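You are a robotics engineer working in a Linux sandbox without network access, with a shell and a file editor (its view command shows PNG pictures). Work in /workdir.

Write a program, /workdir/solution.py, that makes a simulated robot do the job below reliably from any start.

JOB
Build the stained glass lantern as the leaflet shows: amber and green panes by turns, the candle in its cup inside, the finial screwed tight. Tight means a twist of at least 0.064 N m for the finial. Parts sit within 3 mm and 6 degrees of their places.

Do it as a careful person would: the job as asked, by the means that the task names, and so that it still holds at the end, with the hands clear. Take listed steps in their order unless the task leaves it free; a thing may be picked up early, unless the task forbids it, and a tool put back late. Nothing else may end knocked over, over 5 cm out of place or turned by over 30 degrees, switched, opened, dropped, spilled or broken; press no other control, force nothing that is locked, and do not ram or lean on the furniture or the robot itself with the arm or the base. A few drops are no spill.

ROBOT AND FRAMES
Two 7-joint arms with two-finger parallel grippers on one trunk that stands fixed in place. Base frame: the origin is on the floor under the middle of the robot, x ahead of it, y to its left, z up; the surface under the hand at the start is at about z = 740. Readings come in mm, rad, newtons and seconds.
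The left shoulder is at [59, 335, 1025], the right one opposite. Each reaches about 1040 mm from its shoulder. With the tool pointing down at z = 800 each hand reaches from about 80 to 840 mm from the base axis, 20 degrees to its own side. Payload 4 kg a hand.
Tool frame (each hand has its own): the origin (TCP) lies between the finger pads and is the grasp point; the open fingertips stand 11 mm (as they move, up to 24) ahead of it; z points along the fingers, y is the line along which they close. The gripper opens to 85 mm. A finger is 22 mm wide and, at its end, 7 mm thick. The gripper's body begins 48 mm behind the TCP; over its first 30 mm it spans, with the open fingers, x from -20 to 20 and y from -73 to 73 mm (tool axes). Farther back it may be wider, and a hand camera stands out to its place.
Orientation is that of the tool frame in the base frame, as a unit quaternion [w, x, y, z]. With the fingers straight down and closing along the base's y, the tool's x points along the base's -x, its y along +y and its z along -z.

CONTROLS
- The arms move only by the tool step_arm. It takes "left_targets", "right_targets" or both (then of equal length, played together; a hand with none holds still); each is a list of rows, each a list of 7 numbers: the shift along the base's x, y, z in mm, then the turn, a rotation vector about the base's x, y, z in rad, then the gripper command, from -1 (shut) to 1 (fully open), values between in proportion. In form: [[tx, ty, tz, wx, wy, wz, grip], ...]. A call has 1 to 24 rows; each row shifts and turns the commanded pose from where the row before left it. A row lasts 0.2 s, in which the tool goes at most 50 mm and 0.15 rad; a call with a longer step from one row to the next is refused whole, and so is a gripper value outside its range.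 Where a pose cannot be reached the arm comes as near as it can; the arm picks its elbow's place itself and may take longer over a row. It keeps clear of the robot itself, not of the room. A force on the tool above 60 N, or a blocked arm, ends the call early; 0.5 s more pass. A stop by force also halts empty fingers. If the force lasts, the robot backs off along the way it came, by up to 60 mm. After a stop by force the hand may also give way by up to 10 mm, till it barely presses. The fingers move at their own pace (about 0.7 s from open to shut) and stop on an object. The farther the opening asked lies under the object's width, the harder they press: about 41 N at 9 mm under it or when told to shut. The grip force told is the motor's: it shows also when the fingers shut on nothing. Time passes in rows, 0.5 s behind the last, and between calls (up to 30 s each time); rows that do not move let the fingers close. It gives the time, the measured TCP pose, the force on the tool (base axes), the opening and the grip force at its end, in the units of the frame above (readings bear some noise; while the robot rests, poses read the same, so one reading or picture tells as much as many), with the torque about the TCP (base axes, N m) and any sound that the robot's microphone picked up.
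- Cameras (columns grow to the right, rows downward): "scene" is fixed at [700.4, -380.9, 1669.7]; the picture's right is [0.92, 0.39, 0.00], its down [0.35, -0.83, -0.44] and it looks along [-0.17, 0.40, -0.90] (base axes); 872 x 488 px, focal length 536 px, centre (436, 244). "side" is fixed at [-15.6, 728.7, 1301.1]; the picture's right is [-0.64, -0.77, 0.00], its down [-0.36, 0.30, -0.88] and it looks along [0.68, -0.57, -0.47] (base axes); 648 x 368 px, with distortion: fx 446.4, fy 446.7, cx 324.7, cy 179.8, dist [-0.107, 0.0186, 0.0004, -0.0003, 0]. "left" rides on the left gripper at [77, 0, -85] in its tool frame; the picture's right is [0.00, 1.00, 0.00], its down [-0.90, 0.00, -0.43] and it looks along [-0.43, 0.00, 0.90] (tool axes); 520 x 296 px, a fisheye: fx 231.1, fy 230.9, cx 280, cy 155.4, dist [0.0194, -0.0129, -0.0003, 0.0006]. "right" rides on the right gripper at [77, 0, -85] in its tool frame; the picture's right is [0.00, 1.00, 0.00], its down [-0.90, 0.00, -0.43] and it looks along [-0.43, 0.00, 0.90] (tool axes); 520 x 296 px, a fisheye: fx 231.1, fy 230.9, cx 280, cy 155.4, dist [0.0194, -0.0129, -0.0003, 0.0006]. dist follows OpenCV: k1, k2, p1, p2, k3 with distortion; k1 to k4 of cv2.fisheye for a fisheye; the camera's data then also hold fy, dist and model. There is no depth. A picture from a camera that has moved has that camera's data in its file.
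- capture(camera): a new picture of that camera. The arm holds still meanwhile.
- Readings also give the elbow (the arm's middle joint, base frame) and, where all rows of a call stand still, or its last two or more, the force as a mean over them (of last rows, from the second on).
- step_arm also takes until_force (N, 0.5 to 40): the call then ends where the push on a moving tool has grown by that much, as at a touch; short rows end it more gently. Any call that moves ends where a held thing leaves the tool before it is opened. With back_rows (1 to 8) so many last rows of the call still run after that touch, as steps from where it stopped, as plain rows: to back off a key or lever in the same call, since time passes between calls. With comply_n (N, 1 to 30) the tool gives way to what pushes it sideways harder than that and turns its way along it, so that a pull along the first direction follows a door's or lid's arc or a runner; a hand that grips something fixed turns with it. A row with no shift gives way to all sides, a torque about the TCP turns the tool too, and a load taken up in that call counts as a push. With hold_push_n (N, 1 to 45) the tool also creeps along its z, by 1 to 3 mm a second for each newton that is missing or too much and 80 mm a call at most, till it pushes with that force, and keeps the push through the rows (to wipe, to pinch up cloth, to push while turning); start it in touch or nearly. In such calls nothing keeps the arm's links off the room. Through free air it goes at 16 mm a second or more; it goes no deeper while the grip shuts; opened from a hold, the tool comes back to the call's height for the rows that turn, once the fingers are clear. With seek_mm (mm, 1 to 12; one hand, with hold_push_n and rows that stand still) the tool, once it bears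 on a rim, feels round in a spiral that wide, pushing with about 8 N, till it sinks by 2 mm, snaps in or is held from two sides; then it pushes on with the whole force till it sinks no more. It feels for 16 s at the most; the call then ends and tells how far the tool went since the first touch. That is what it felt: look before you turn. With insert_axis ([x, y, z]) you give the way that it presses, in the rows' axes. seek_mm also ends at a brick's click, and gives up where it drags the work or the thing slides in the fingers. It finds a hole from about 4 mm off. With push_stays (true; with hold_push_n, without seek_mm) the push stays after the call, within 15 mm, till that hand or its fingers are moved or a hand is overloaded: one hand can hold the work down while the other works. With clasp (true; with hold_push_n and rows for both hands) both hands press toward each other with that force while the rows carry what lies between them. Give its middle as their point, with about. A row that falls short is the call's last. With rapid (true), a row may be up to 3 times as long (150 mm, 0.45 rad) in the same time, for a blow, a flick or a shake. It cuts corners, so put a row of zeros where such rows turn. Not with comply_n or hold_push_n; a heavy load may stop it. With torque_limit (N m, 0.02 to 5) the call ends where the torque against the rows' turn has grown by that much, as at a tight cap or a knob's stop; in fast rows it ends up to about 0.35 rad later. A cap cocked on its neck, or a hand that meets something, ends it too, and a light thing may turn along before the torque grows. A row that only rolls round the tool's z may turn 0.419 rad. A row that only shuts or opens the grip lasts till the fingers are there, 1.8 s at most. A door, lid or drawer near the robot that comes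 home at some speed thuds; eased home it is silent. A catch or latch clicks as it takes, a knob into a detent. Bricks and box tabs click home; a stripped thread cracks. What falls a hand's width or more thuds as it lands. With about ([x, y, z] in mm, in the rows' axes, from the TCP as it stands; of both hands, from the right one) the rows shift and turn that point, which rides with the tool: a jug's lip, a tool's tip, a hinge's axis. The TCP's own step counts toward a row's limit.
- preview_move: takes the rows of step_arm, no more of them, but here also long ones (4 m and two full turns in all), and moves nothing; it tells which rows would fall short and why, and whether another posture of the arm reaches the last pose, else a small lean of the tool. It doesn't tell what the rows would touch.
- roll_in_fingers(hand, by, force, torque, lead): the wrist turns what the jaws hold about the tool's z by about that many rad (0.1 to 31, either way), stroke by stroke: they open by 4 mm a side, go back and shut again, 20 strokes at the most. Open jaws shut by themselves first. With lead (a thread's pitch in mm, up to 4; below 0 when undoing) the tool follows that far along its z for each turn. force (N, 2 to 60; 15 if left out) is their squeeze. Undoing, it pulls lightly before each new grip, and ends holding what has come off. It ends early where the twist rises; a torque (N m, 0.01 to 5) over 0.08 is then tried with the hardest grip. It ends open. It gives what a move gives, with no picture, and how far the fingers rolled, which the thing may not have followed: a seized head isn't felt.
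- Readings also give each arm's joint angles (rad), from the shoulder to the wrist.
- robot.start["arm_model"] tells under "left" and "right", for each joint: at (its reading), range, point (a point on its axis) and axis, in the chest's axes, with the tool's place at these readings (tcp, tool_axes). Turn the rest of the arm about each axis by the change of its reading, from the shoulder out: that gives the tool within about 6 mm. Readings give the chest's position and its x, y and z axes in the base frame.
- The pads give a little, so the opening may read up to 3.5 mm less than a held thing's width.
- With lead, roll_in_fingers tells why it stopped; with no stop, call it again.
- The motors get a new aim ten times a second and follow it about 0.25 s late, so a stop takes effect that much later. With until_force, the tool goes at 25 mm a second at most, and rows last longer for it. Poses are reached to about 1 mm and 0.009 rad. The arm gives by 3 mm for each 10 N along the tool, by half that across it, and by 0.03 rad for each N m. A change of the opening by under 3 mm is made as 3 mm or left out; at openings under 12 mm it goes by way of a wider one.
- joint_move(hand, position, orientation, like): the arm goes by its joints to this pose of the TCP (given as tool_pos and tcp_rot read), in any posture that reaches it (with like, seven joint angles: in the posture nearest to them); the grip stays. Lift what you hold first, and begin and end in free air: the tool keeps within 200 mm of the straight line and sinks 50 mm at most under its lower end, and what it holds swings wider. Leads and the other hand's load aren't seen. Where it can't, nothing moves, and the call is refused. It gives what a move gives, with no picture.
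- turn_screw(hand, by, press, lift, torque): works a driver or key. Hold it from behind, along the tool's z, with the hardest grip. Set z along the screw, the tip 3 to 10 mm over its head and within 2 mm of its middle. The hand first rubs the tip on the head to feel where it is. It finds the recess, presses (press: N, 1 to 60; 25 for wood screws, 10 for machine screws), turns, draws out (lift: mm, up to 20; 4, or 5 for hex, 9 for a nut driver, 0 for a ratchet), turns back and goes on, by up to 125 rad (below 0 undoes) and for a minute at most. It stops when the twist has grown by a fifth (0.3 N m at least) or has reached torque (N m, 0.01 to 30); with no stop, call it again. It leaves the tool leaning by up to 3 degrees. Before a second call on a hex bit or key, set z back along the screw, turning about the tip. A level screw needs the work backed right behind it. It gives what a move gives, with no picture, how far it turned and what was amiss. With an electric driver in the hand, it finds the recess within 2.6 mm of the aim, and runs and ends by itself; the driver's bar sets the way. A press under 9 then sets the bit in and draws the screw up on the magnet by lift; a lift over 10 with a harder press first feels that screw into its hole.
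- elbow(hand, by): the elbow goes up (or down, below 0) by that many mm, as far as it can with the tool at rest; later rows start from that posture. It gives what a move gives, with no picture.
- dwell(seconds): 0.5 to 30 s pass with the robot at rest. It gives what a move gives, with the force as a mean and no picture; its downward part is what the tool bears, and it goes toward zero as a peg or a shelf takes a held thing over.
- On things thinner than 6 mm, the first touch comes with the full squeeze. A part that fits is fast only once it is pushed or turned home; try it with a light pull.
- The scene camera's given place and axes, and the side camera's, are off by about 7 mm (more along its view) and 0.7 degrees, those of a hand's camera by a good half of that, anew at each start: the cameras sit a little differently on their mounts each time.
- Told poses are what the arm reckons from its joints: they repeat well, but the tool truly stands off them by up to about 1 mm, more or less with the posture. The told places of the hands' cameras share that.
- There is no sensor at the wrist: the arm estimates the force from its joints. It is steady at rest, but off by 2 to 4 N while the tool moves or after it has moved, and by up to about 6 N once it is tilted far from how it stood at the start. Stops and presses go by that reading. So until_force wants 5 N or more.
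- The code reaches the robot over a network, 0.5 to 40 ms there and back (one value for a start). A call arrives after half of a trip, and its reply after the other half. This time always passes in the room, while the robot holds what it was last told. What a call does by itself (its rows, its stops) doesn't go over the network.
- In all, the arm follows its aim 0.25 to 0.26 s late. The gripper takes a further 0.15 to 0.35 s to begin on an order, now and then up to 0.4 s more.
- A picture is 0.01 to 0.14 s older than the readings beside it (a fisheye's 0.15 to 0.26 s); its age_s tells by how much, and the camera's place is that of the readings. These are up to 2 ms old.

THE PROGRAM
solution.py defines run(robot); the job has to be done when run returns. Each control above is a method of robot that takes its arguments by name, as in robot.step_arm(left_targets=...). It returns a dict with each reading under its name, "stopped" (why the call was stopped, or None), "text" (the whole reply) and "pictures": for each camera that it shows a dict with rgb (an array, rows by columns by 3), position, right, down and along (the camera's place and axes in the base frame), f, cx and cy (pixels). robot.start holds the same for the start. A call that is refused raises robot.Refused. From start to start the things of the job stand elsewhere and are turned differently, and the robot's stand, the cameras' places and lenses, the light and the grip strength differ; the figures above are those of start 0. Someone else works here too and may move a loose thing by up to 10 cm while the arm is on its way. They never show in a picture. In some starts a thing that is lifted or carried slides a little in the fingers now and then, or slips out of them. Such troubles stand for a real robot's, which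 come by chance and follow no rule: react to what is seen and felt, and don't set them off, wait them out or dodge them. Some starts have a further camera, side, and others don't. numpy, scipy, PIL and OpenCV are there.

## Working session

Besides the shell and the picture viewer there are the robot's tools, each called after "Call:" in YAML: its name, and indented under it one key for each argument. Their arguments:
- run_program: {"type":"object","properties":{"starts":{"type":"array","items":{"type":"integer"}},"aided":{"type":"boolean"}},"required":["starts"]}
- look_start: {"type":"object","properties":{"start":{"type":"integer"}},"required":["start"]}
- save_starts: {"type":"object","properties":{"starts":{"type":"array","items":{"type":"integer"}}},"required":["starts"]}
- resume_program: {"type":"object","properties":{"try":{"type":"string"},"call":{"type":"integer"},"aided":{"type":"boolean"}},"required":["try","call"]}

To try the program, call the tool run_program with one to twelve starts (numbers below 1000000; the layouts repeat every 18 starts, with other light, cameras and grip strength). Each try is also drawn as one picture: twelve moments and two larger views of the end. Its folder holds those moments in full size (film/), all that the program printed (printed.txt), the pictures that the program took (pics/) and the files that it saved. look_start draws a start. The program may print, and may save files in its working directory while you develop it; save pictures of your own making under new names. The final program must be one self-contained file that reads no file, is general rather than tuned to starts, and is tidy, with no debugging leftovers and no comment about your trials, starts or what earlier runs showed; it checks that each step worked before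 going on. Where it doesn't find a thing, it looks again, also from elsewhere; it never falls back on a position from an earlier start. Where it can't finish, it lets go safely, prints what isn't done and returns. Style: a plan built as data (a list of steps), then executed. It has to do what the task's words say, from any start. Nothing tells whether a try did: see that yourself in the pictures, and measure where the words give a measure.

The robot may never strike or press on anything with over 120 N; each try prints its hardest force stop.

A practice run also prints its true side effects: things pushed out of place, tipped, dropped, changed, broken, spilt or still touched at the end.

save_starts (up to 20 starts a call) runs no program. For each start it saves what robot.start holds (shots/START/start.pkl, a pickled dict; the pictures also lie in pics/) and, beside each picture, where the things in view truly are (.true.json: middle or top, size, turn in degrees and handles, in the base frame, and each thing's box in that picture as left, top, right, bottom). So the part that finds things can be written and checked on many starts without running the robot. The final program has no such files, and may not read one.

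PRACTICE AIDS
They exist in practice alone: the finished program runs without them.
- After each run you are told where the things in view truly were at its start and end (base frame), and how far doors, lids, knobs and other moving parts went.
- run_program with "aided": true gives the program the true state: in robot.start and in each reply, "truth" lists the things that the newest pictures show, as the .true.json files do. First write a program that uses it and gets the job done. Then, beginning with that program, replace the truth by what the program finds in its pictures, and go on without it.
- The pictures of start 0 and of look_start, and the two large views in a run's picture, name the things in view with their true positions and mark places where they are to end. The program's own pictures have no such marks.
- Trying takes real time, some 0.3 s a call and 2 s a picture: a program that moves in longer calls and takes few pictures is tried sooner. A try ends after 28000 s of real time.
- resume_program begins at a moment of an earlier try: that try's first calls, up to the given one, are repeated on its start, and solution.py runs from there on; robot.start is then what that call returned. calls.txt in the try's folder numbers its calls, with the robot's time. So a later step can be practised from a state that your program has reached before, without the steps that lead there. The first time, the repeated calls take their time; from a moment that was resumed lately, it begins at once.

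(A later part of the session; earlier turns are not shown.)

View /workdir/tmp/a.png

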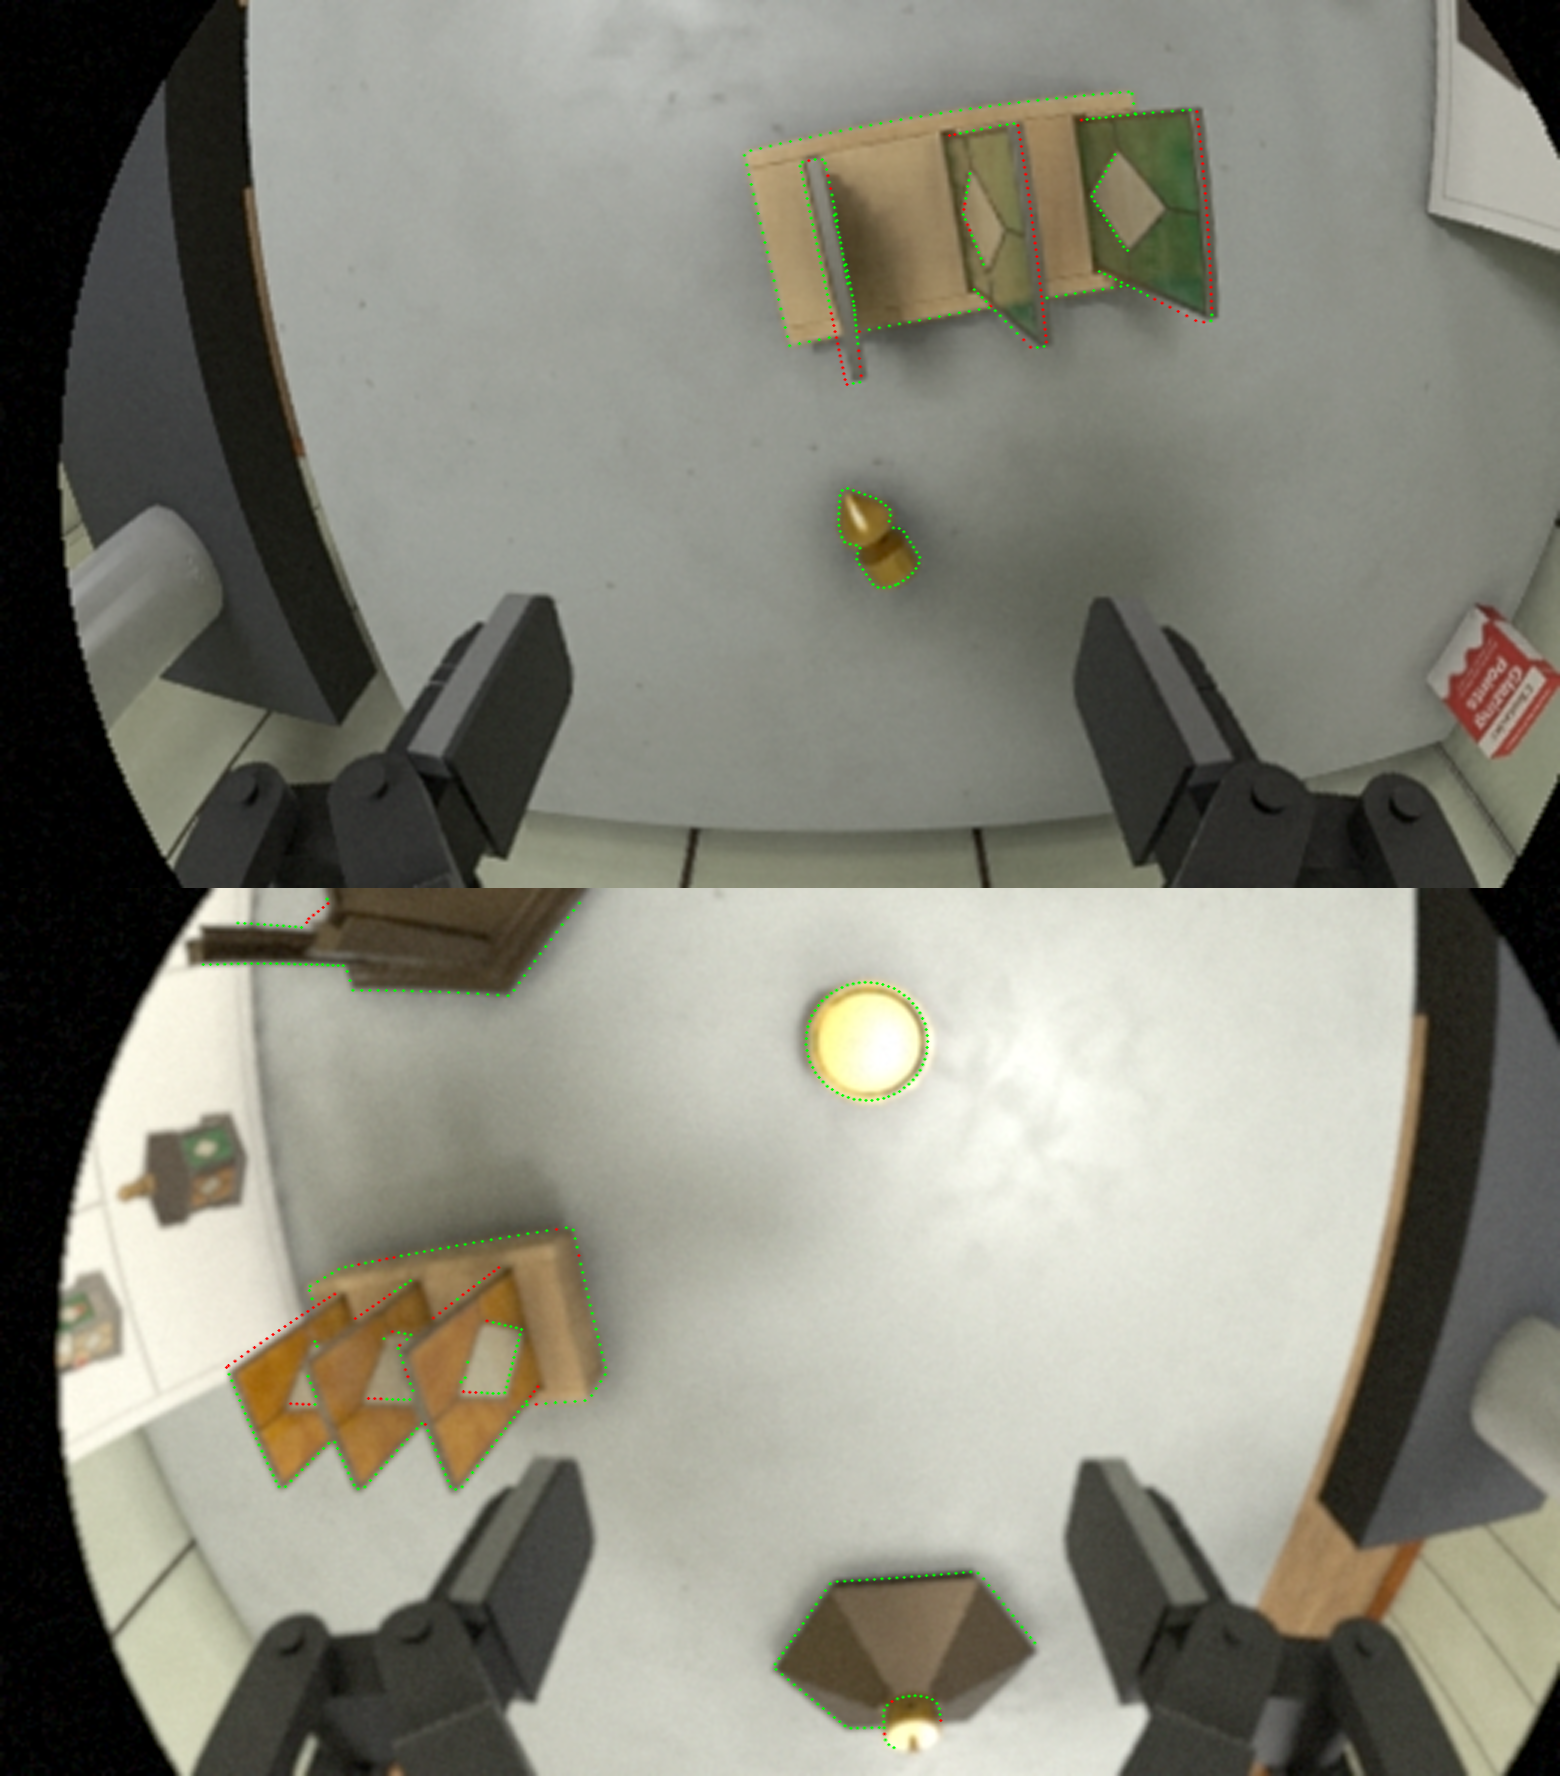

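```bash
cd /workdir && ls -la . src dev tmp runs | head -120 && cat src/10_geometry.py src/15_things.py
```

```text
.:
total 68
drwxr-xr-x  9 agent agent  4096 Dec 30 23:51 .
drwxr-xr-x 22 root  root   4096 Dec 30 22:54 ..
drwxr-xr-x  2 agent agent  4096 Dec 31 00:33 dev
drwxr-xr-x  2 agent agent  4096 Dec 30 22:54 pics
drwxr-xr-x 32 agent agent  4096 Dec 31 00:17 runs
drwxr-xr-x 20 agent agent  4096 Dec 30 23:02 shots
-rw-r--r--  1 agent agent 28784 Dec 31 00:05 solution.py
drwxr-xr-x  2 agent agent  4096 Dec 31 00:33 src
drwxr-xr-x  3 agent agent  4096 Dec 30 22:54 start0
drwxr-xr-x  2 agent agent  4096 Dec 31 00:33 tmp

dev:
total 116
drwxr-xr-x 2 agent agent  4096 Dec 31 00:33 .
drwxr-xr-x 9 agent agent  4096 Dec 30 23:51 ..
-rw-r--r-- 1 agent agent 19193 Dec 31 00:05 base_job.py
-rw-r--r-- 1 agent agent  2140 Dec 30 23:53 base_things.py
-rw-r--r-- 1 agent agent   214 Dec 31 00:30 data.py
-rw-r--r-- 1 agent agent  1539 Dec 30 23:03 explore1.py
-rw-r--r-- 1 agent agent  2198 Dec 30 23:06 explore2.py
-rw-r--r-- 1 agent agent  1927 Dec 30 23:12 explore3.py
-rw-r--r-- 1 agent agent  1886 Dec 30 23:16 explore4.py
-rw-r--r-- 1 agent agent  1160 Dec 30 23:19 explore5.py
-rw-r--r-- 1 agent agent  2105 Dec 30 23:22 explore6.py
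-rw-r--r-- 1 agent agent  1914 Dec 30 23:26 explore7.py
-rw-r--r-- 1 agent agent  1717 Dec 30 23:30 explore8.py
-rw-r--r-- 1 agent agent   499 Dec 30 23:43 explore9.py
-rw-r--r-- 1 agent agent  1408 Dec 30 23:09 geo.py
-rw-r--r-- 1 agent agent  1757 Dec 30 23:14 kin0.py
-rw-r--r-- 1 agent agent  1764 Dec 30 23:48 layouts.py
-rw-r--r-- 1 agent agent  1719 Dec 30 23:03 lib0.py
-rw-r--r-- 1 agent agent  3377 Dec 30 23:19 lib1.py
-rw-r--r-- 1 agent agent   888 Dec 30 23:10 ortho.py
-rw-r--r-- 1 agent agent   950 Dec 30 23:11 ortho2.py
-rw-r--r-- 1 agent agent   779 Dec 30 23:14 plan_view.py
-rw-r--r-- 1 agent agent   497 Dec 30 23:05 sheet.py
-rw-r--r-- 1 agent agent  2080 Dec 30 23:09 sift_ba.py
-rw-r--r-- 1 agent agent  2546 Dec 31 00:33 vis.py

runs:
total 128
drwxr-xr-x 32 agent agent 4096 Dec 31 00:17 .
drwxr-xr-x  9 agent agent 4096 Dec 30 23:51 ..
drwxr-xr-x  4 agent agent 4096 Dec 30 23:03 002_start0
drwxr-xr-x  4 agent agent 4096 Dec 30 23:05 003_start0
drwxr-xr-x  4 agent agent 4096 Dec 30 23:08 004_start0
drwxr-xr-x  4 agent agent 4096 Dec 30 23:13 005_start0
drwxr-xr-x  4 agent agent 4096 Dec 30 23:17 006_start0
drwxr-xr-x  4 agent agent 4096 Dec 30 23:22 007_start0
drwxr-xr-x  4 agent agent 4096 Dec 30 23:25 008_start0
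drwxr-xr-x  4 agent agent 4096 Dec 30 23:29 009_start0
drwxr-xr-x  4 agent agent 4096 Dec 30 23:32 010_start0
drwxr-xr-x  4 agent agent 4096 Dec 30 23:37 011_start0
drwxr-xr-x  4 agent agent 4096 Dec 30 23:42 012_start0
drwxr-xr-x  4 agent agent 4096 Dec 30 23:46 013_start0
drwxr-xr-x  4 agent agent 4096 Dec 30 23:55 014_start0
drwxr-xr-x  4 agent agent 4096 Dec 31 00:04 015_start0
drwxr-xr-x  4 agent agent 4096 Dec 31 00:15 016_start1
drwxr-xr-x  4 agent agent 4096 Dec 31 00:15 016_start2
drwxr-xr-x  4 agent agent 4096 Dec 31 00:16 016_start3
drwxr-xr-x  4 agent agent 4096 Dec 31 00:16 016_start4
drwxr-xr-x  4 agent agent 4096 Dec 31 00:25 017_start23
drwxr-xr-x  4 agent agent 4096 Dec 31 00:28 017_start24
drwxr-xr-x  4 agent agent 4096 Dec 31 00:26 017_start25
drwxr-xr-x  4 agent agent 4096 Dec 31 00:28 017_start26
drwxr-xr-x  4 agent agent 4096 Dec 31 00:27 017_start27
drwxr-xr-x  4 agent agent 4096 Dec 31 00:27 017_start28
drwxr-xr-x  4 agent agent 4096 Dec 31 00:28 017_start29
drwxr-xr-x  4 agent agent 4096 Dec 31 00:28 017_start30
drwxr-xr-x  4 agent agent 4096 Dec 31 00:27 017_start31
drwxr-xr-x  4 agent agent 4096 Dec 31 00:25 017_start32
drwxr-xr-x  4 agent agent 4096 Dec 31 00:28 017_start33
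drwxr-xr-x  4 agent agent 4096 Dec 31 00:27 017_start34

src:
total 40
drwxr-xr-x 2 agent agent  4096 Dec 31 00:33 .
drwxr-xr-x 9 agent agent  4096 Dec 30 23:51 ..
-rw-r--r-- 1 agent agent  1886 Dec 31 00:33 10_geometry.py
-rw-r--r-- 1 agent agent  5205 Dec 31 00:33 15_things.py
-rw-r--r-- 1 agent agent  5602 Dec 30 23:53 20_arm.py
-rw-r--r-- 1 agent agent 10345 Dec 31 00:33 30_vision.py

tmp:
total 30516
drwxr-xr-x 2 agent agent    4096 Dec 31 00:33 .
drwxr-xr-x 9 agent agent    4096 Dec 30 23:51 ..
-rw-r--r-- 1 agent agent 2477675 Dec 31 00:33 a.png
-rw-r--r-- 1 agent agent 3757028 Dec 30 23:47 b.png
-rw-r--r-- 1 agent agent     896 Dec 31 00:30 c1.py
-rw-r--r-- 1 agent agent    1632 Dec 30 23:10 cal004.npy
-rw-r--r-- 1 agent agent 3869813 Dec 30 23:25 e0.png
-rw-r--r-- 1 agent agent 3040081 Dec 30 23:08 e1.png
-rw-r--r-- 1 agent agent 3063483 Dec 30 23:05 e2.png
-rw-r--r-- 1 agent agent 2509967 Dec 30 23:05 e3.png
-rw-r--r-- 1 agent agent 1166822 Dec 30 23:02 leaf.png
-rw-r--r-- 1 agent agent 3731844 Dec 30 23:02 sheet0.png
-rw-r--r-- 1 agent agent 3842400 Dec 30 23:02 sheet1.png
-rw-r--r-- 1 agent agent 3732548 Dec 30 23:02 sheet2.png
-rw-r--r-- 1 agent agent     702 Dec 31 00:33 t1.py
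-rw-r--r-- 1 agent agent     698 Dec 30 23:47 v1.py
-rw-r--r-- 1 agent agent     366 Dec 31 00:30 v2.py
-rw-r--r-- 1 agent agent     635 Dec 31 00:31 v3.py
-rw-r--r-- 1 agent agent     323 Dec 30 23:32 v9.py
"""Builds the stained glass lantern: cup, candle, six panes, roof and finial.

Lengths are in mm and angles in degrees unless a name says otherwise. A pose is a 4 x 4 matrix in
the base frame. Each thing has its origin in the middle of its foot, with z along its axis.
"""
import heapq
import itertools
from dataclasses import dataclass, field

import cv2
import numpy as np
from numpy.linalg import inv, norm
from scipy import ndimage
from scipy.spatial import ConvexHull
from scipy.spatial.transform import Rotation


class Setback(Exception):
    """A step did not work out; it may be tried again."""


# ------------------------------------------------------------------------------------- geometry

def shift(x=0.0, y=0.0, z=0.0):
    pose = np.eye(4)
    pose[:3, 3] = x, y, z
    return pose


def twist(six):
    """The pose that shifts by six[:3] and turns by the rotation vector six[3:] (rad)."""
    pose = shift(*six[:3])
    pose[:3, :3] = cv2.Rodrigues(np.array(six[3:], float))[0]
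    return pose


def turn_x(angle):
    return twist([0, 0, 0, np.radians(angle), 0, 0])


def turn_y(angle):
    return twist([0, 0, 0, 0, np.radians(angle), 0])


def turn_z(angle):
    return twist([0, 0, 0, 0, 0, np.radians(angle)])


def place(pose):
    return pose[:3, 3]


def apply(pose, points):
    return np.asarray(points, float) @ pose[:3, :3].T + pose[:3, 3]


def rotation_vector(pose):
    return Rotation.from_matrix(pose[:3, :3]).as_rotvec()


def bearing(vector):
    return np.degrees(np.arctan2(vector[1], vector[0]))


def wrap(angle, period=360.0):
    return (angle + period / 2) % period - period / 2


def at_height(pose, z):
    return shift(z=z - pose[2, 3]) @ pose


DOWN = turn_y(180)


def pointing_down(x, y, z, yaw):
    """A tool pose with the fingers down; the camera then stands out towards yaw + 180."""
    return shift(x, y, z) @ turn_z(yaw) @ DOWN


# --------------------------------------------------------------------------------------- things

# Swatches of each material: the logarithms of brightness, red/green and blue/green, all relative
# to the table near by. "dark" is the frame and the roof, "pale" the wax and the panes' diamonds.
PALETTE = {
    "table": [(0.0, 0.0, 0.0), (-0.3, 0.0, -0.02)],
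    "dark": [(-1.3, 0.15, -0.2), (-0.7, 0.2, -0.25), (-0.1, 0.18, -0.15)],
    "brass": [(-0.1, 0.35, -1.0), (-0.6, 0.5, -1.1), (0.3, 0.25, -0.6)],
    "wood": [(0.1, 0.22, -0.35), (-0.25, 0.28, -0.4)],
    "amber": [(-0.2, 0.55, -1.1), (-0.7, 0.55, -1.1)],
    "green": [(-0.5, -0.6, -0.5), (-1.0, -0.6, -0.7)],
    "pale": [(0.35, 0.0, -0.08)],
    "other": [(-1.3, 0.0, 0.0)],
}
SWATCH_SPREAD = np.array([0.2, 0.06, 0.1])
MATERIALS = list(PALETTE)
TABLE, OTHER = MATERIALS.index("table"), MATERIALS.index("other")


class Solid:
    """A convex body of one material."""

    def __init__(self, material, points):
        hull = ConvexHull(points)
        self.material = MATERIALS.index(material)
        self.points = hull.points[hull.vertices]
        self.planes = np.unique(hull.equations.round(5), axis=0)
        self.middle = self.points.mean(0)
        self.size = norm(self.points - self.middle, axis=1).max()

    def distance(self, origin, rays):
        """How far each ray goes until it meets the solid; infinite where it misses."""
        result = np.full(len(rays), np.inf)
        offset = self.middle - origin
        close = offset @ offset - (rays @ offset) ** 2 < self.size ** 2
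        if close.any():
            slope = rays[close] @ self.planes[:, :3].T + 1e-12
            cut = -(self.planes[:, :3] @ origin + self.planes[:, 3]) / slope
            enter, leave = np.where(slope < 0, cut, 0).max(1), np.where(slope > 0, cut, np.inf).min(1)
            result[close] = np.where(enter < leave, enter, np.inf)
        return result


def rings(corners, *profile):
    """The corners of regular polygons, each given as (radius, z)."""
    angles = np.linspace(0, 2 * np.pi, corners, endpoint=False)
    return np.array([[r * np.cos(a), r * np.sin(a), z] for r, z in profile for a in angles])


def box(xs, ys, zs):
    return np.array(list(itertools.product(xs, ys, zs)), float)


def frame_solids():
    wing = apply(turn_z(30), box((51.0, 61.0), (-24.0,), (14, 115.0)))
    post = np.vstack([wing, wing * [1, -1, 1], box((70.4,), (0,), (14, 115.0))])
    return [Solid("dark", rings(6, (83.0, 0), (83.0, 6.0), (75.0, 14))),
            Solid("brass", rings(24, (26.5, 34.0), (26.5, 40.0))),
            *(Solid("dark", apply(turn_z(angle), post)) for angle in range(0, 360, 60))]


def pane_solids(colour):
    diamond = np.vstack([box((-2.1, 2.1), (-16.0, 16.0), (50,)), box((-2.1, 2.1), (0,), 50 + 28.0 * np.array([-1, 1]))])
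    return [Solid(colour, box((-2, 2), 28.0 * np.array([-1, 1]), 50 + 50.0 * np.array([-1, 1]))), Solid("pale", diamond)]


def hand_solids(width):
    tip, half = fingertip(width), width / 2
    pad = np.vstack([box((-11, 11), (half, half + 7), (tip, tip - 38)), box((-8, 8), (half + 15,), (tip - 10, tip - 38))])
    links = np.vstack([box((-19, 19), (half - 2, half + 26), (tip - 38,)), box((-20, 20), (5, half + 40), (-55,))])
    return [Solid("other", part * [1, side, 1]) for part in (pad, links) for side in (1, -1)]


def make_shapes():
    return {
        "frame": frame_solids(),
        "cup": [Solid("brass", rings(24, (22.2, 0), (22.2, 24.0)))],
        "candle": [Solid("other", rings(24, (19.0, 0), (19.0, 35.0))), Solid("pale", rings(24, (19.05, 34.9), (19.05, 35.05)))],
        "amber": pane_solids("amber"),
        "green": pane_solids("green"),
        "rack": [Solid("wood", box(70.0 * np.array([-1, 1]), 36.0 * np.array([-1, 1]), (0, 28.0)))],
        "roof": [Solid("dark", rings(6, (75.0, 0), (82.0, 8.0), (16.0, 48.0))),
                 Solid("brass", rings(24, (16.0, 47.0), (16.0, 64.0))),
                 Solid("brass", rings(8, (2.8, 64), (2.8, 76)))],
        "finial": [Solid("brass", rings(16, (12.4, 0), (12.4, 14.0), (6.0, 19.0))),
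                   Solid("brass", rings(16, (6.0, 19.0), (12.4, 27.0), (10.0, 34.0), (2.0, 46.0)))],
    }


SHAPES = make_shapes()


@dataclass(eq=False)
class Thing:
    name: str
    solids: list
    pose: np.ndarray = None

    @property
    def corners(self):
        """The corners of all its solids, in its own frame."""
        return np.vstack([solid.points for solid in self.solids])

    @property
    def middle(self):
        return apply(self.pose, [0, 0, self.corners[:, 2].max() / 2])


def cast(origin, rays, things):
    """The solid that each ray meets first (or None), its material and its distance."""
    solids = np.full(len(rays), None)
    materials, least = np.full(len(rays), TABLE), np.full(len(rays), np.inf)
    for thing in things:
        start, directions = apply(inv(thing.pose), origin), rays @ thing.pose[:3, :3]
        for solid in thing.solids:
            distance = solid.distance(start, directions)
            nearer = distance < least
            solids[nearer], materials[nearer], least[nearer] = solid, solid.material, distance[nearer]
    return solids, materials, least
```

```bash
cd /workdir && cat src/20_arm.py src/30_vision.py
```

```text
# ----------------------------------------------------------------------------------------- arms

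ROW_SHIFT = 40.0        # per row in free air
ROW_TURN = 0.14         # rad per row
MAX_ROWS = 24
TOUCH = 6.0             # N


def fingertip(width):
    """How far the fingertips stand ahead of the TCP at this opening."""
    return np.sqrt(57.2 ** 2 - (width / 2 - 6.1) ** 2) - 33.0


class Arm:
    """One arm with its gripper. Each move starts from the measured pose."""

    def __init__(self, robot, side):
        self.robot, self.side = robot, side
        self.sign = 1 if side == "left" else -1
        model = robot.start["arm_model"][side]
        shoulder, elbow, wrist = np.array(model["point"])[[1, 3, 5]]
        self.shoulder = shoulder @ np.array(robot.start["chest axes"]) + robot.start["chest position"]
        self.length = norm(elbow - shoulder) + norm(wrist - elbow)
        self.hand_length = norm(model["tcp"] - wrist)
        self.roll_sense = np.sign(np.dot(model["axis"][6], model["tool_axes"][2]))
        self.read(robot.start)
        self.grip = min(self.width / 42.5 - 1, 1.0)
        self.mount = np.eye(4)      # correction of the told camera pose
        self.held = None            # the thing in the fingers ...
        self.hold = None            # ... and its pose in the tool frame

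    def read(self, reply):
        w, x, y, z = reply[self.side + "_tcp_rot"]
        self.pose = shift(*reply[self.side + "_tool_pos"])
        self.pose[:3, :3] = Rotation.from_quat([x, y, z, w]).as_matrix()
        self.width = reply[self.side + "_grip_width"]
        self.roll_room = -self.roll_sense * reply[self.side + "_joint angles"][6]
        return reply

    def call(self, control, **arguments):
        return self.read(getattr(self.robot, control)(hand=self.side, **arguments))

    def wrist(self, pose):
        """The wrist's middle, seen from the shoulder."""
        return apply(pose, [0, 0, -self.hand_length]) - self.shoulder

    def radius(self, z):
        """How far from the shoulder the hand reaches at this height with its fingers down."""
        return np.sqrt((self.length - 8) ** 2 - (z + self.hand_length - self.shoulder[2]) ** 2)

    def within_reach(self, pose):
        """The pose, drawn level towards the shoulder as far as the arm's length demands."""
        wrist = self.wrist(pose)
        most = np.sqrt((self.length - 8) ** 2 - wrist[2] ** 2)
        return shift(*wrist[:2] * min(most / norm(wrist[:2]) - 1, 0)) @ pose

    def course(self, goals, step, turn):
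        """Rows along straight lines through the goals, and the last joint's offset (rad) from
        the middle of its range at each. The hand spins the way that keeps this offset least."""
        rows, offsets, start, room = [], [], self.pose, self.roll_room
        for goal in goals:
            change = goal @ inv(start)
            spin = np.arctan2(change[1, 0] - change[0, 1], change[0, 0] + change[1, 1])
            swing = np.radians(wrap(bearing(self.wrist(goal)) - bearing(self.wrist(start))))
            offset = wrap(room + spin - swing, 2 * np.pi)
            spin, room = offset - room + swing, offset
            lean = rotation_vector(inv(start) @ turn_z(-np.degrees(spin)) @ goal)
            way = place(goal) - place(start)
            count = int(max(norm(way) / step, np.hypot(spin, norm(lean)) / turn)) + 1
            poses = [turn_z(np.degrees(spin * part)) @ start @ twist([0, 0, 0, *lean * part])
                     for part in np.linspace(0, 1, count + 1)]
            rows += [[*way / count, *rotation_vector(b @ inv(a)), self.grip] for a, b in zip(poses, poses[1:])]
            offsets.append(abs(offset))
            start = goal
        return np.array(rows).tolist(), offsets

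    def can_pass(self, goals):
        rows, offsets = self.course(goals, step=2000, turn=1.2)
        if max(offsets) > 2.85 or any(norm(self.wrist(goal)) > self.length - 4 for goal in goals):
            return False
        return "every row is in reach" in self.robot.preview_move(**{self.side + "_targets": rows})

    def play(self, rows, **options):
        """Plays the rows; returns why they were stopped, or None."""
        for first in range(0, len(rows), MAX_ROWS):
            targets = {self.side + "_targets": rows[first:first + MAX_ROWS]}
            stopped = self.read(self.robot.step_arm(**targets, **options))["stopped"]
            if stopped:
                return stopped
        return None

    def move(self, *goals, step=ROW_SHIFT):
        """Moves through free air."""
        stopped = self.play(self.course(goals, step, ROW_TURN)[0])
        miss = inv(self.pose) @ goals[-1]
        if stopped or norm(place(miss)) > 6 or norm(rotation_vector(miss)) > 0.06:
            raise Setback(f"the {self.side} hand did not get to its goal ({stopped or 'out of reach'})")

    def settle(self, goal):
        """Moves, and makes up for what the joints' friction left over."""
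        self.move(goal)
        for _ in range(2):
            if norm(place(goal) - place(self.pose)) > 0.6:
                self.move(goal)

    def feel(self, way, step=4.0, force=TOUCH):
        """Shifts the hand slowly by way; returns whether it was stopped by a touch."""
        count = int(norm(way) / step) + 1
        row = [float(part / count) for part in way] + [0.0, 0.0, 0.0, self.grip]
        return self.play([row] * count, until_force=force) is not None

    def rest(self):
        self.play([[0.0] * 6 + [self.grip]])

    def jaws(self, width):
        self.grip = float(np.clip(width / 42.5 - 1, -1, 1))
        self.rest()


# --------------------------------------------------------------------------------------- vision

WORKSPACE = np.array([[240.0, 860.0], [-540.0, 700.0]])     # where things are looked for: x and y


class View:
    """A picture of a hand's fisheye camera."""

    def __init__(self, arm, picture, table):
        self.arm, self.tool = arm, arm.pose
        self.told = shift(*picture["position"])
        self.told[:3, :3] = Rotation.from_matrix(np.transpose([picture[k] for k in ("right", "down", "along")])).as_matrix()
        self.focal = np.array([picture["f"], picture["fy"]])
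        self.centre = np.array([picture["cx"], picture["cy"]])
        self.bend = np.array([*picture["dist"][::-1], 1.0])
        self.hand = Thing("hand", hand_solids(arm.width), arm.pose)
        self.rgb = picture["rgb"].astype(np.float32)
        self.classify(table)

    @property
    def pose(self):
        return self.told @ self.arm.mount

    def project(self, points):
        local = apply(inv(self.pose), points)
        off_axis = norm(local[..., :2], axis=-1, keepdims=True) + 1e-9
        angle = np.arctan2(off_axis, local[..., 2:])
        return self.centre + self.focal * local[..., :2] / off_axis * angle * np.polyval(self.bend, np.minimum(angle, 1.3) ** 2)

    def rays(self, pixels):
        flat = (pixels - self.centre) / self.focal
        angle = bent = norm(flat, axis=-1, keepdims=True) + 1e-9
        for _ in range(4):
            angle = bent / np.polyval(self.bend, angle ** 2)
        return np.concatenate([flat / bent * np.sin(angle), np.cos(angle)], -1) @ self.pose[:3, :3].T

    def inside(self, pixels, margin=3):
        size = np.array(self.rgb.shape[1::-1])
        return (((pixels > margin) & (pixels < size - 1 - margin)).all(-1)
                & (norm((pixels - self.centre) / self.focal, axis=-1) < 1.08))

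    def classify(self, table):
        """Balances the picture on the table's grey; gives each pixel its odds for each material."""
        size = self.rgb.shape[1::-1]
        pixels = np.stack(np.meshgrid(np.arange(1.5, size[0], 4), np.arange(1.5, size[1], 4)), -1)
        rays, origin = self.rays(pixels), place(self.pose)
        covered = np.isfinite(cast(origin, rays.reshape(-1, 3), [self.hand])[2]).reshape(rays.shape[:2])
        clear = self.inside(pixels, 0) & ~covered
        ground = origin[:2] + rays[..., :2] * (origin[2] - table) / np.maximum(-rays[..., 2:], 1e-3)
        on_table = clear & ((ground > WORKSPACE[:, 0] + 50) & (ground < WORKSPACE[:, 1] - 80)).all(-1)
        small = cv2.resize(self.rgb, clear.shape[::-1], interpolation=cv2.INTER_AREA) + 1
        bright, tint = small.mean(2), small / small.mean(2, keepdims=True)
        on_table &= bright > 0.55 * np.percentile(bright[on_table], 80)
        white = np.median(tint[on_table], axis=0)
        grey = (on_table & (np.abs(tint - white).max(2) < 0.04)).astype(np.float32)
        light = ((ndimage.gaussian_filter(grey * bright, 6) + 0.02 * np.median(bright[on_table]))
                 / (ndimage.gaussian_filter(grey, 6) + 0.02))
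        self.rgb /= white * np.median(light[on_table])
        colour = cv2.GaussianBlur(self.rgb, (0, 0), 0.7) / cv2.resize(light / np.median(light[on_table]), size)[..., None] + 0.05
        self.features = np.log(np.dstack([colour.mean(2) / 1.05, colour[..., 0] / colour[..., 1], colour[..., 2] / colour[..., 1]]))
        scaled = (self.features / SWATCH_SPREAD).astype(np.float32)
        odds = np.dstack([sum(1 / (2 + cv2.transform(cv2.subtract(scaled, (*(swatch / SWATCH_SPREAD), 0)) ** 2, np.ones((1, 3)))) ** 3
                              for swatch in swatches) for swatches in PALETTE.values()])
        self.odds = odds / odds.sum(2, keepdims=True)
        self.clear = cv2.resize(clear.astype(np.float32), size)


def sample(image, pixels):
    pixels = pixels.astype(np.float32)
    return cv2.remap(image, pixels[..., 0], pixels[..., 1], cv2.INTER_LINEAR)


class Outline:
    """Points on those edges of a thing that a view should show, given the other things."""

    def __init__(self, thing, view, others):
        self.thing, self.view = thing, view
        eye = apply(inv(thing.pose), place(view.pose))
        points, tangents, owners = [], [], []
        for solid in thing.solids:
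            ahead = (solid.middle - eye) / norm(solid.middle - eye)
            across = np.cross(ahead, np.eye(3)[np.abs(ahead).argmin()])
            rays = solid.points - eye
            flat = rays @ np.transpose([across, np.cross(ahead, across)]) / np.maximum(rays @ ahead, 1)[:, None]
            corners = solid.points[cv2.convexHull(flat.astype(np.float32), returnPoints=False)[:, 0]]
            corners = np.vstack([corners, corners[:1]])
            lengths = norm(np.diff(view.project(apply(thing.pose, corners)), axis=0), axis=1) + 1e-6
            marks = np.r_[0, lengths.cumsum()]
            steps = np.arange(0.7, marks[-1], max(2.0, np.sqrt(marks[-1]) / 6))
            side = np.searchsorted(marks, steps) - 1
            tangents.append(np.diff(corners, axis=0)[side] / lengths[side, None])
            points.append(corners[side] + tangents[-1] * (steps - marks[side])[:, None])
            owners += [solid] * len(steps)
        self.points, self.tangents = np.vstack(points), np.vstack(tangents)
        pixels, normals = self.pixels()
        rays = view.rays(np.vstack([pixels - 0.5 * normals, pixels + 2.0 * normals]))
        solids, materials, distances = (a.reshape(2, -1) for a in cast(place(view.pose), rays, [thing, view.hand, *others]))
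        keep = (view.inside(pixels) & (solids[0] == np.array(owners)) & (materials[0] != materials[1])
                & (distances[1] > distances[0] - 8) & ~np.isin(solids[1], view.hand.solids))
        self.points, self.tangents, self.materials = self.points[keep], self.tangents[keep], materials[:, keep]

    def pixels(self):
        """Where the points lie in the picture, and the edge's outward normals there."""
        pixels, further = self.view.project(apply(self.thing.pose, [self.points, self.points + 0.1 * self.tangents]))
        along = (further - pixels) / (norm(further - pixels, axis=1, keepdims=True) + 1e-9)
        return pixels, along[:, ::-1] * [1, -1]

    def measure(self, reach):
        """Looks across the edge, about reach pixels far. Returns for each point how far out the
        edge is seen, how clear it is (0 to 1), and how its pixel moves out as the point shifts."""
        pixels, normals = self.pixels()
        steps = np.arange(-np.ceil(1.6 * reach) - 3, np.ceil(1.6 * reach) + 3.1, 0.5)
        lines = pixels[:, None] + steps[:, None] * normals[:, None]
        colour, odds = sample(self.view.rgb, lines), sample(self.view.odds, lines)
        narrow, wide = colour[:, 6:-2] - colour[:, 2:-6], colour[:, 8:] - colour[:, :-8]
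        slope = np.maximum((narrow * wide).sum(2) / (norm(wide, axis=2) + 1e-3), 0)
        rows = np.arange(len(pixels))
        inner = odds[rows, :, self.materials[0]] - odds[rows, :, self.materials[1]]
        fitting = np.clip(0.25 + inner[:, :-8] - inner[:, 8:], 0.03, 1)
        steps = steps[4:-4]
        peaks = (slope[:, 1:-1] >= slope[:, :-2]) & (slope[:, 1:-1] > slope[:, 2:])
        score = (np.sqrt(slope) * fitting * np.exp(-0.5 * (steps / reach) ** 2))[:, 1:-1] * peaks
        best = score.argmax(1) + 1
        before, top, after = (slope[rows, best + k] for k in (-1, 0, 1))
        offset = steps[best] + 0.25 * np.clip((after - before) / (2 * top - before - after + 1e-6), -2, 2)
        clearness = np.clip(top / 0.15 - 0.2, 0, 1) * (score.max(1) > 0) * np.minimum(4 * fitting[rows, best], 1)
        moved = self.view.project(apply(self.thing.pose, self.points) + 0.1 * np.eye(3)[:, None])
        return offset, clearness, ((moved - pixels) * normals).sum(2).T / 0.1


def pull(points, gradient, pivot):
    """How the points' pixels move out as a body shifts along and turns about the pivot's axes."""
    return np.hstack([gradient @ pivot[:3, :3], np.cross(points - place(pivot), gradient) @ pivot[:3, :3]])


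def adjust(free, views, things, reaches=(5, 3, 1.5, 1.5), calibrate=False):
    """Moves things till their outlines lie on the edges in the views, and with calibrate the cameras
    on their mounts too. free gives for each thing a pivot and how far it is likely to shift along
    and turn (rad) about the pivot's axes. Returns the share of each thing's outline that is seen."""
    bodies = list(free) + (list({view.arm.side: view.arm for view in views}.values()) if calibrate else [])
    spread = np.concatenate([free[body][1] if body in free else [3.0] * 3 + [0.008] * 3 for body in bodies])
    slot = {body: slice(6 * k, 6 * k + 6) for k, body in enumerate(bodies)}
    total = np.zeros(len(spread))
    for reach in reaches:
        outlines = [Outline(thing, view, [other for other in things if other is not thing]) for thing in free for view in views]
        outlines = [outline for outline in outlines if len(outline.points) > 3]
        for _ in range(3):
            matrix, vector = np.diag(spread ** -2.0), -total / spread ** 2
            seen = {thing: [np.zeros(1)] for thing in free}
            for outline in outlines:
                thing, view = outline.thing, outline.view
                offset, clearness, gradient = outline.measure(reach)
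                points = apply(thing.pose, outline.points)
                rows = np.zeros((len(points), len(spread)))
                rows[:, slot[thing]] = pull(points, gradient, free[thing][0])
                if calibrate:
                    rows[:, slot[view.arm]] = -pull(points, gradient, view.pose)
                weight = clearness / (1 + (2.5 * offset / reach) ** 2) * min(1.0, 150 / len(points))
                matrix += rows.T * weight @ rows
                vector += rows.T * weight @ offset
                seen[thing].append((clearness > 0.2) & (np.abs(offset) < 1.3))
            step = np.linalg.solve(matrix, vector)
            total += step
            for body in bodies:
                if body in free:
                    pivot = free[body][0]
                    body.pose = pivot @ twist(step[slot[body]]) @ inv(pivot) @ body.pose
                else:
                    body.mount = body.mount @ twist(step[slot[body]])
    return {thing: np.concatenate(seen[thing]).mean() for thing in free}
```

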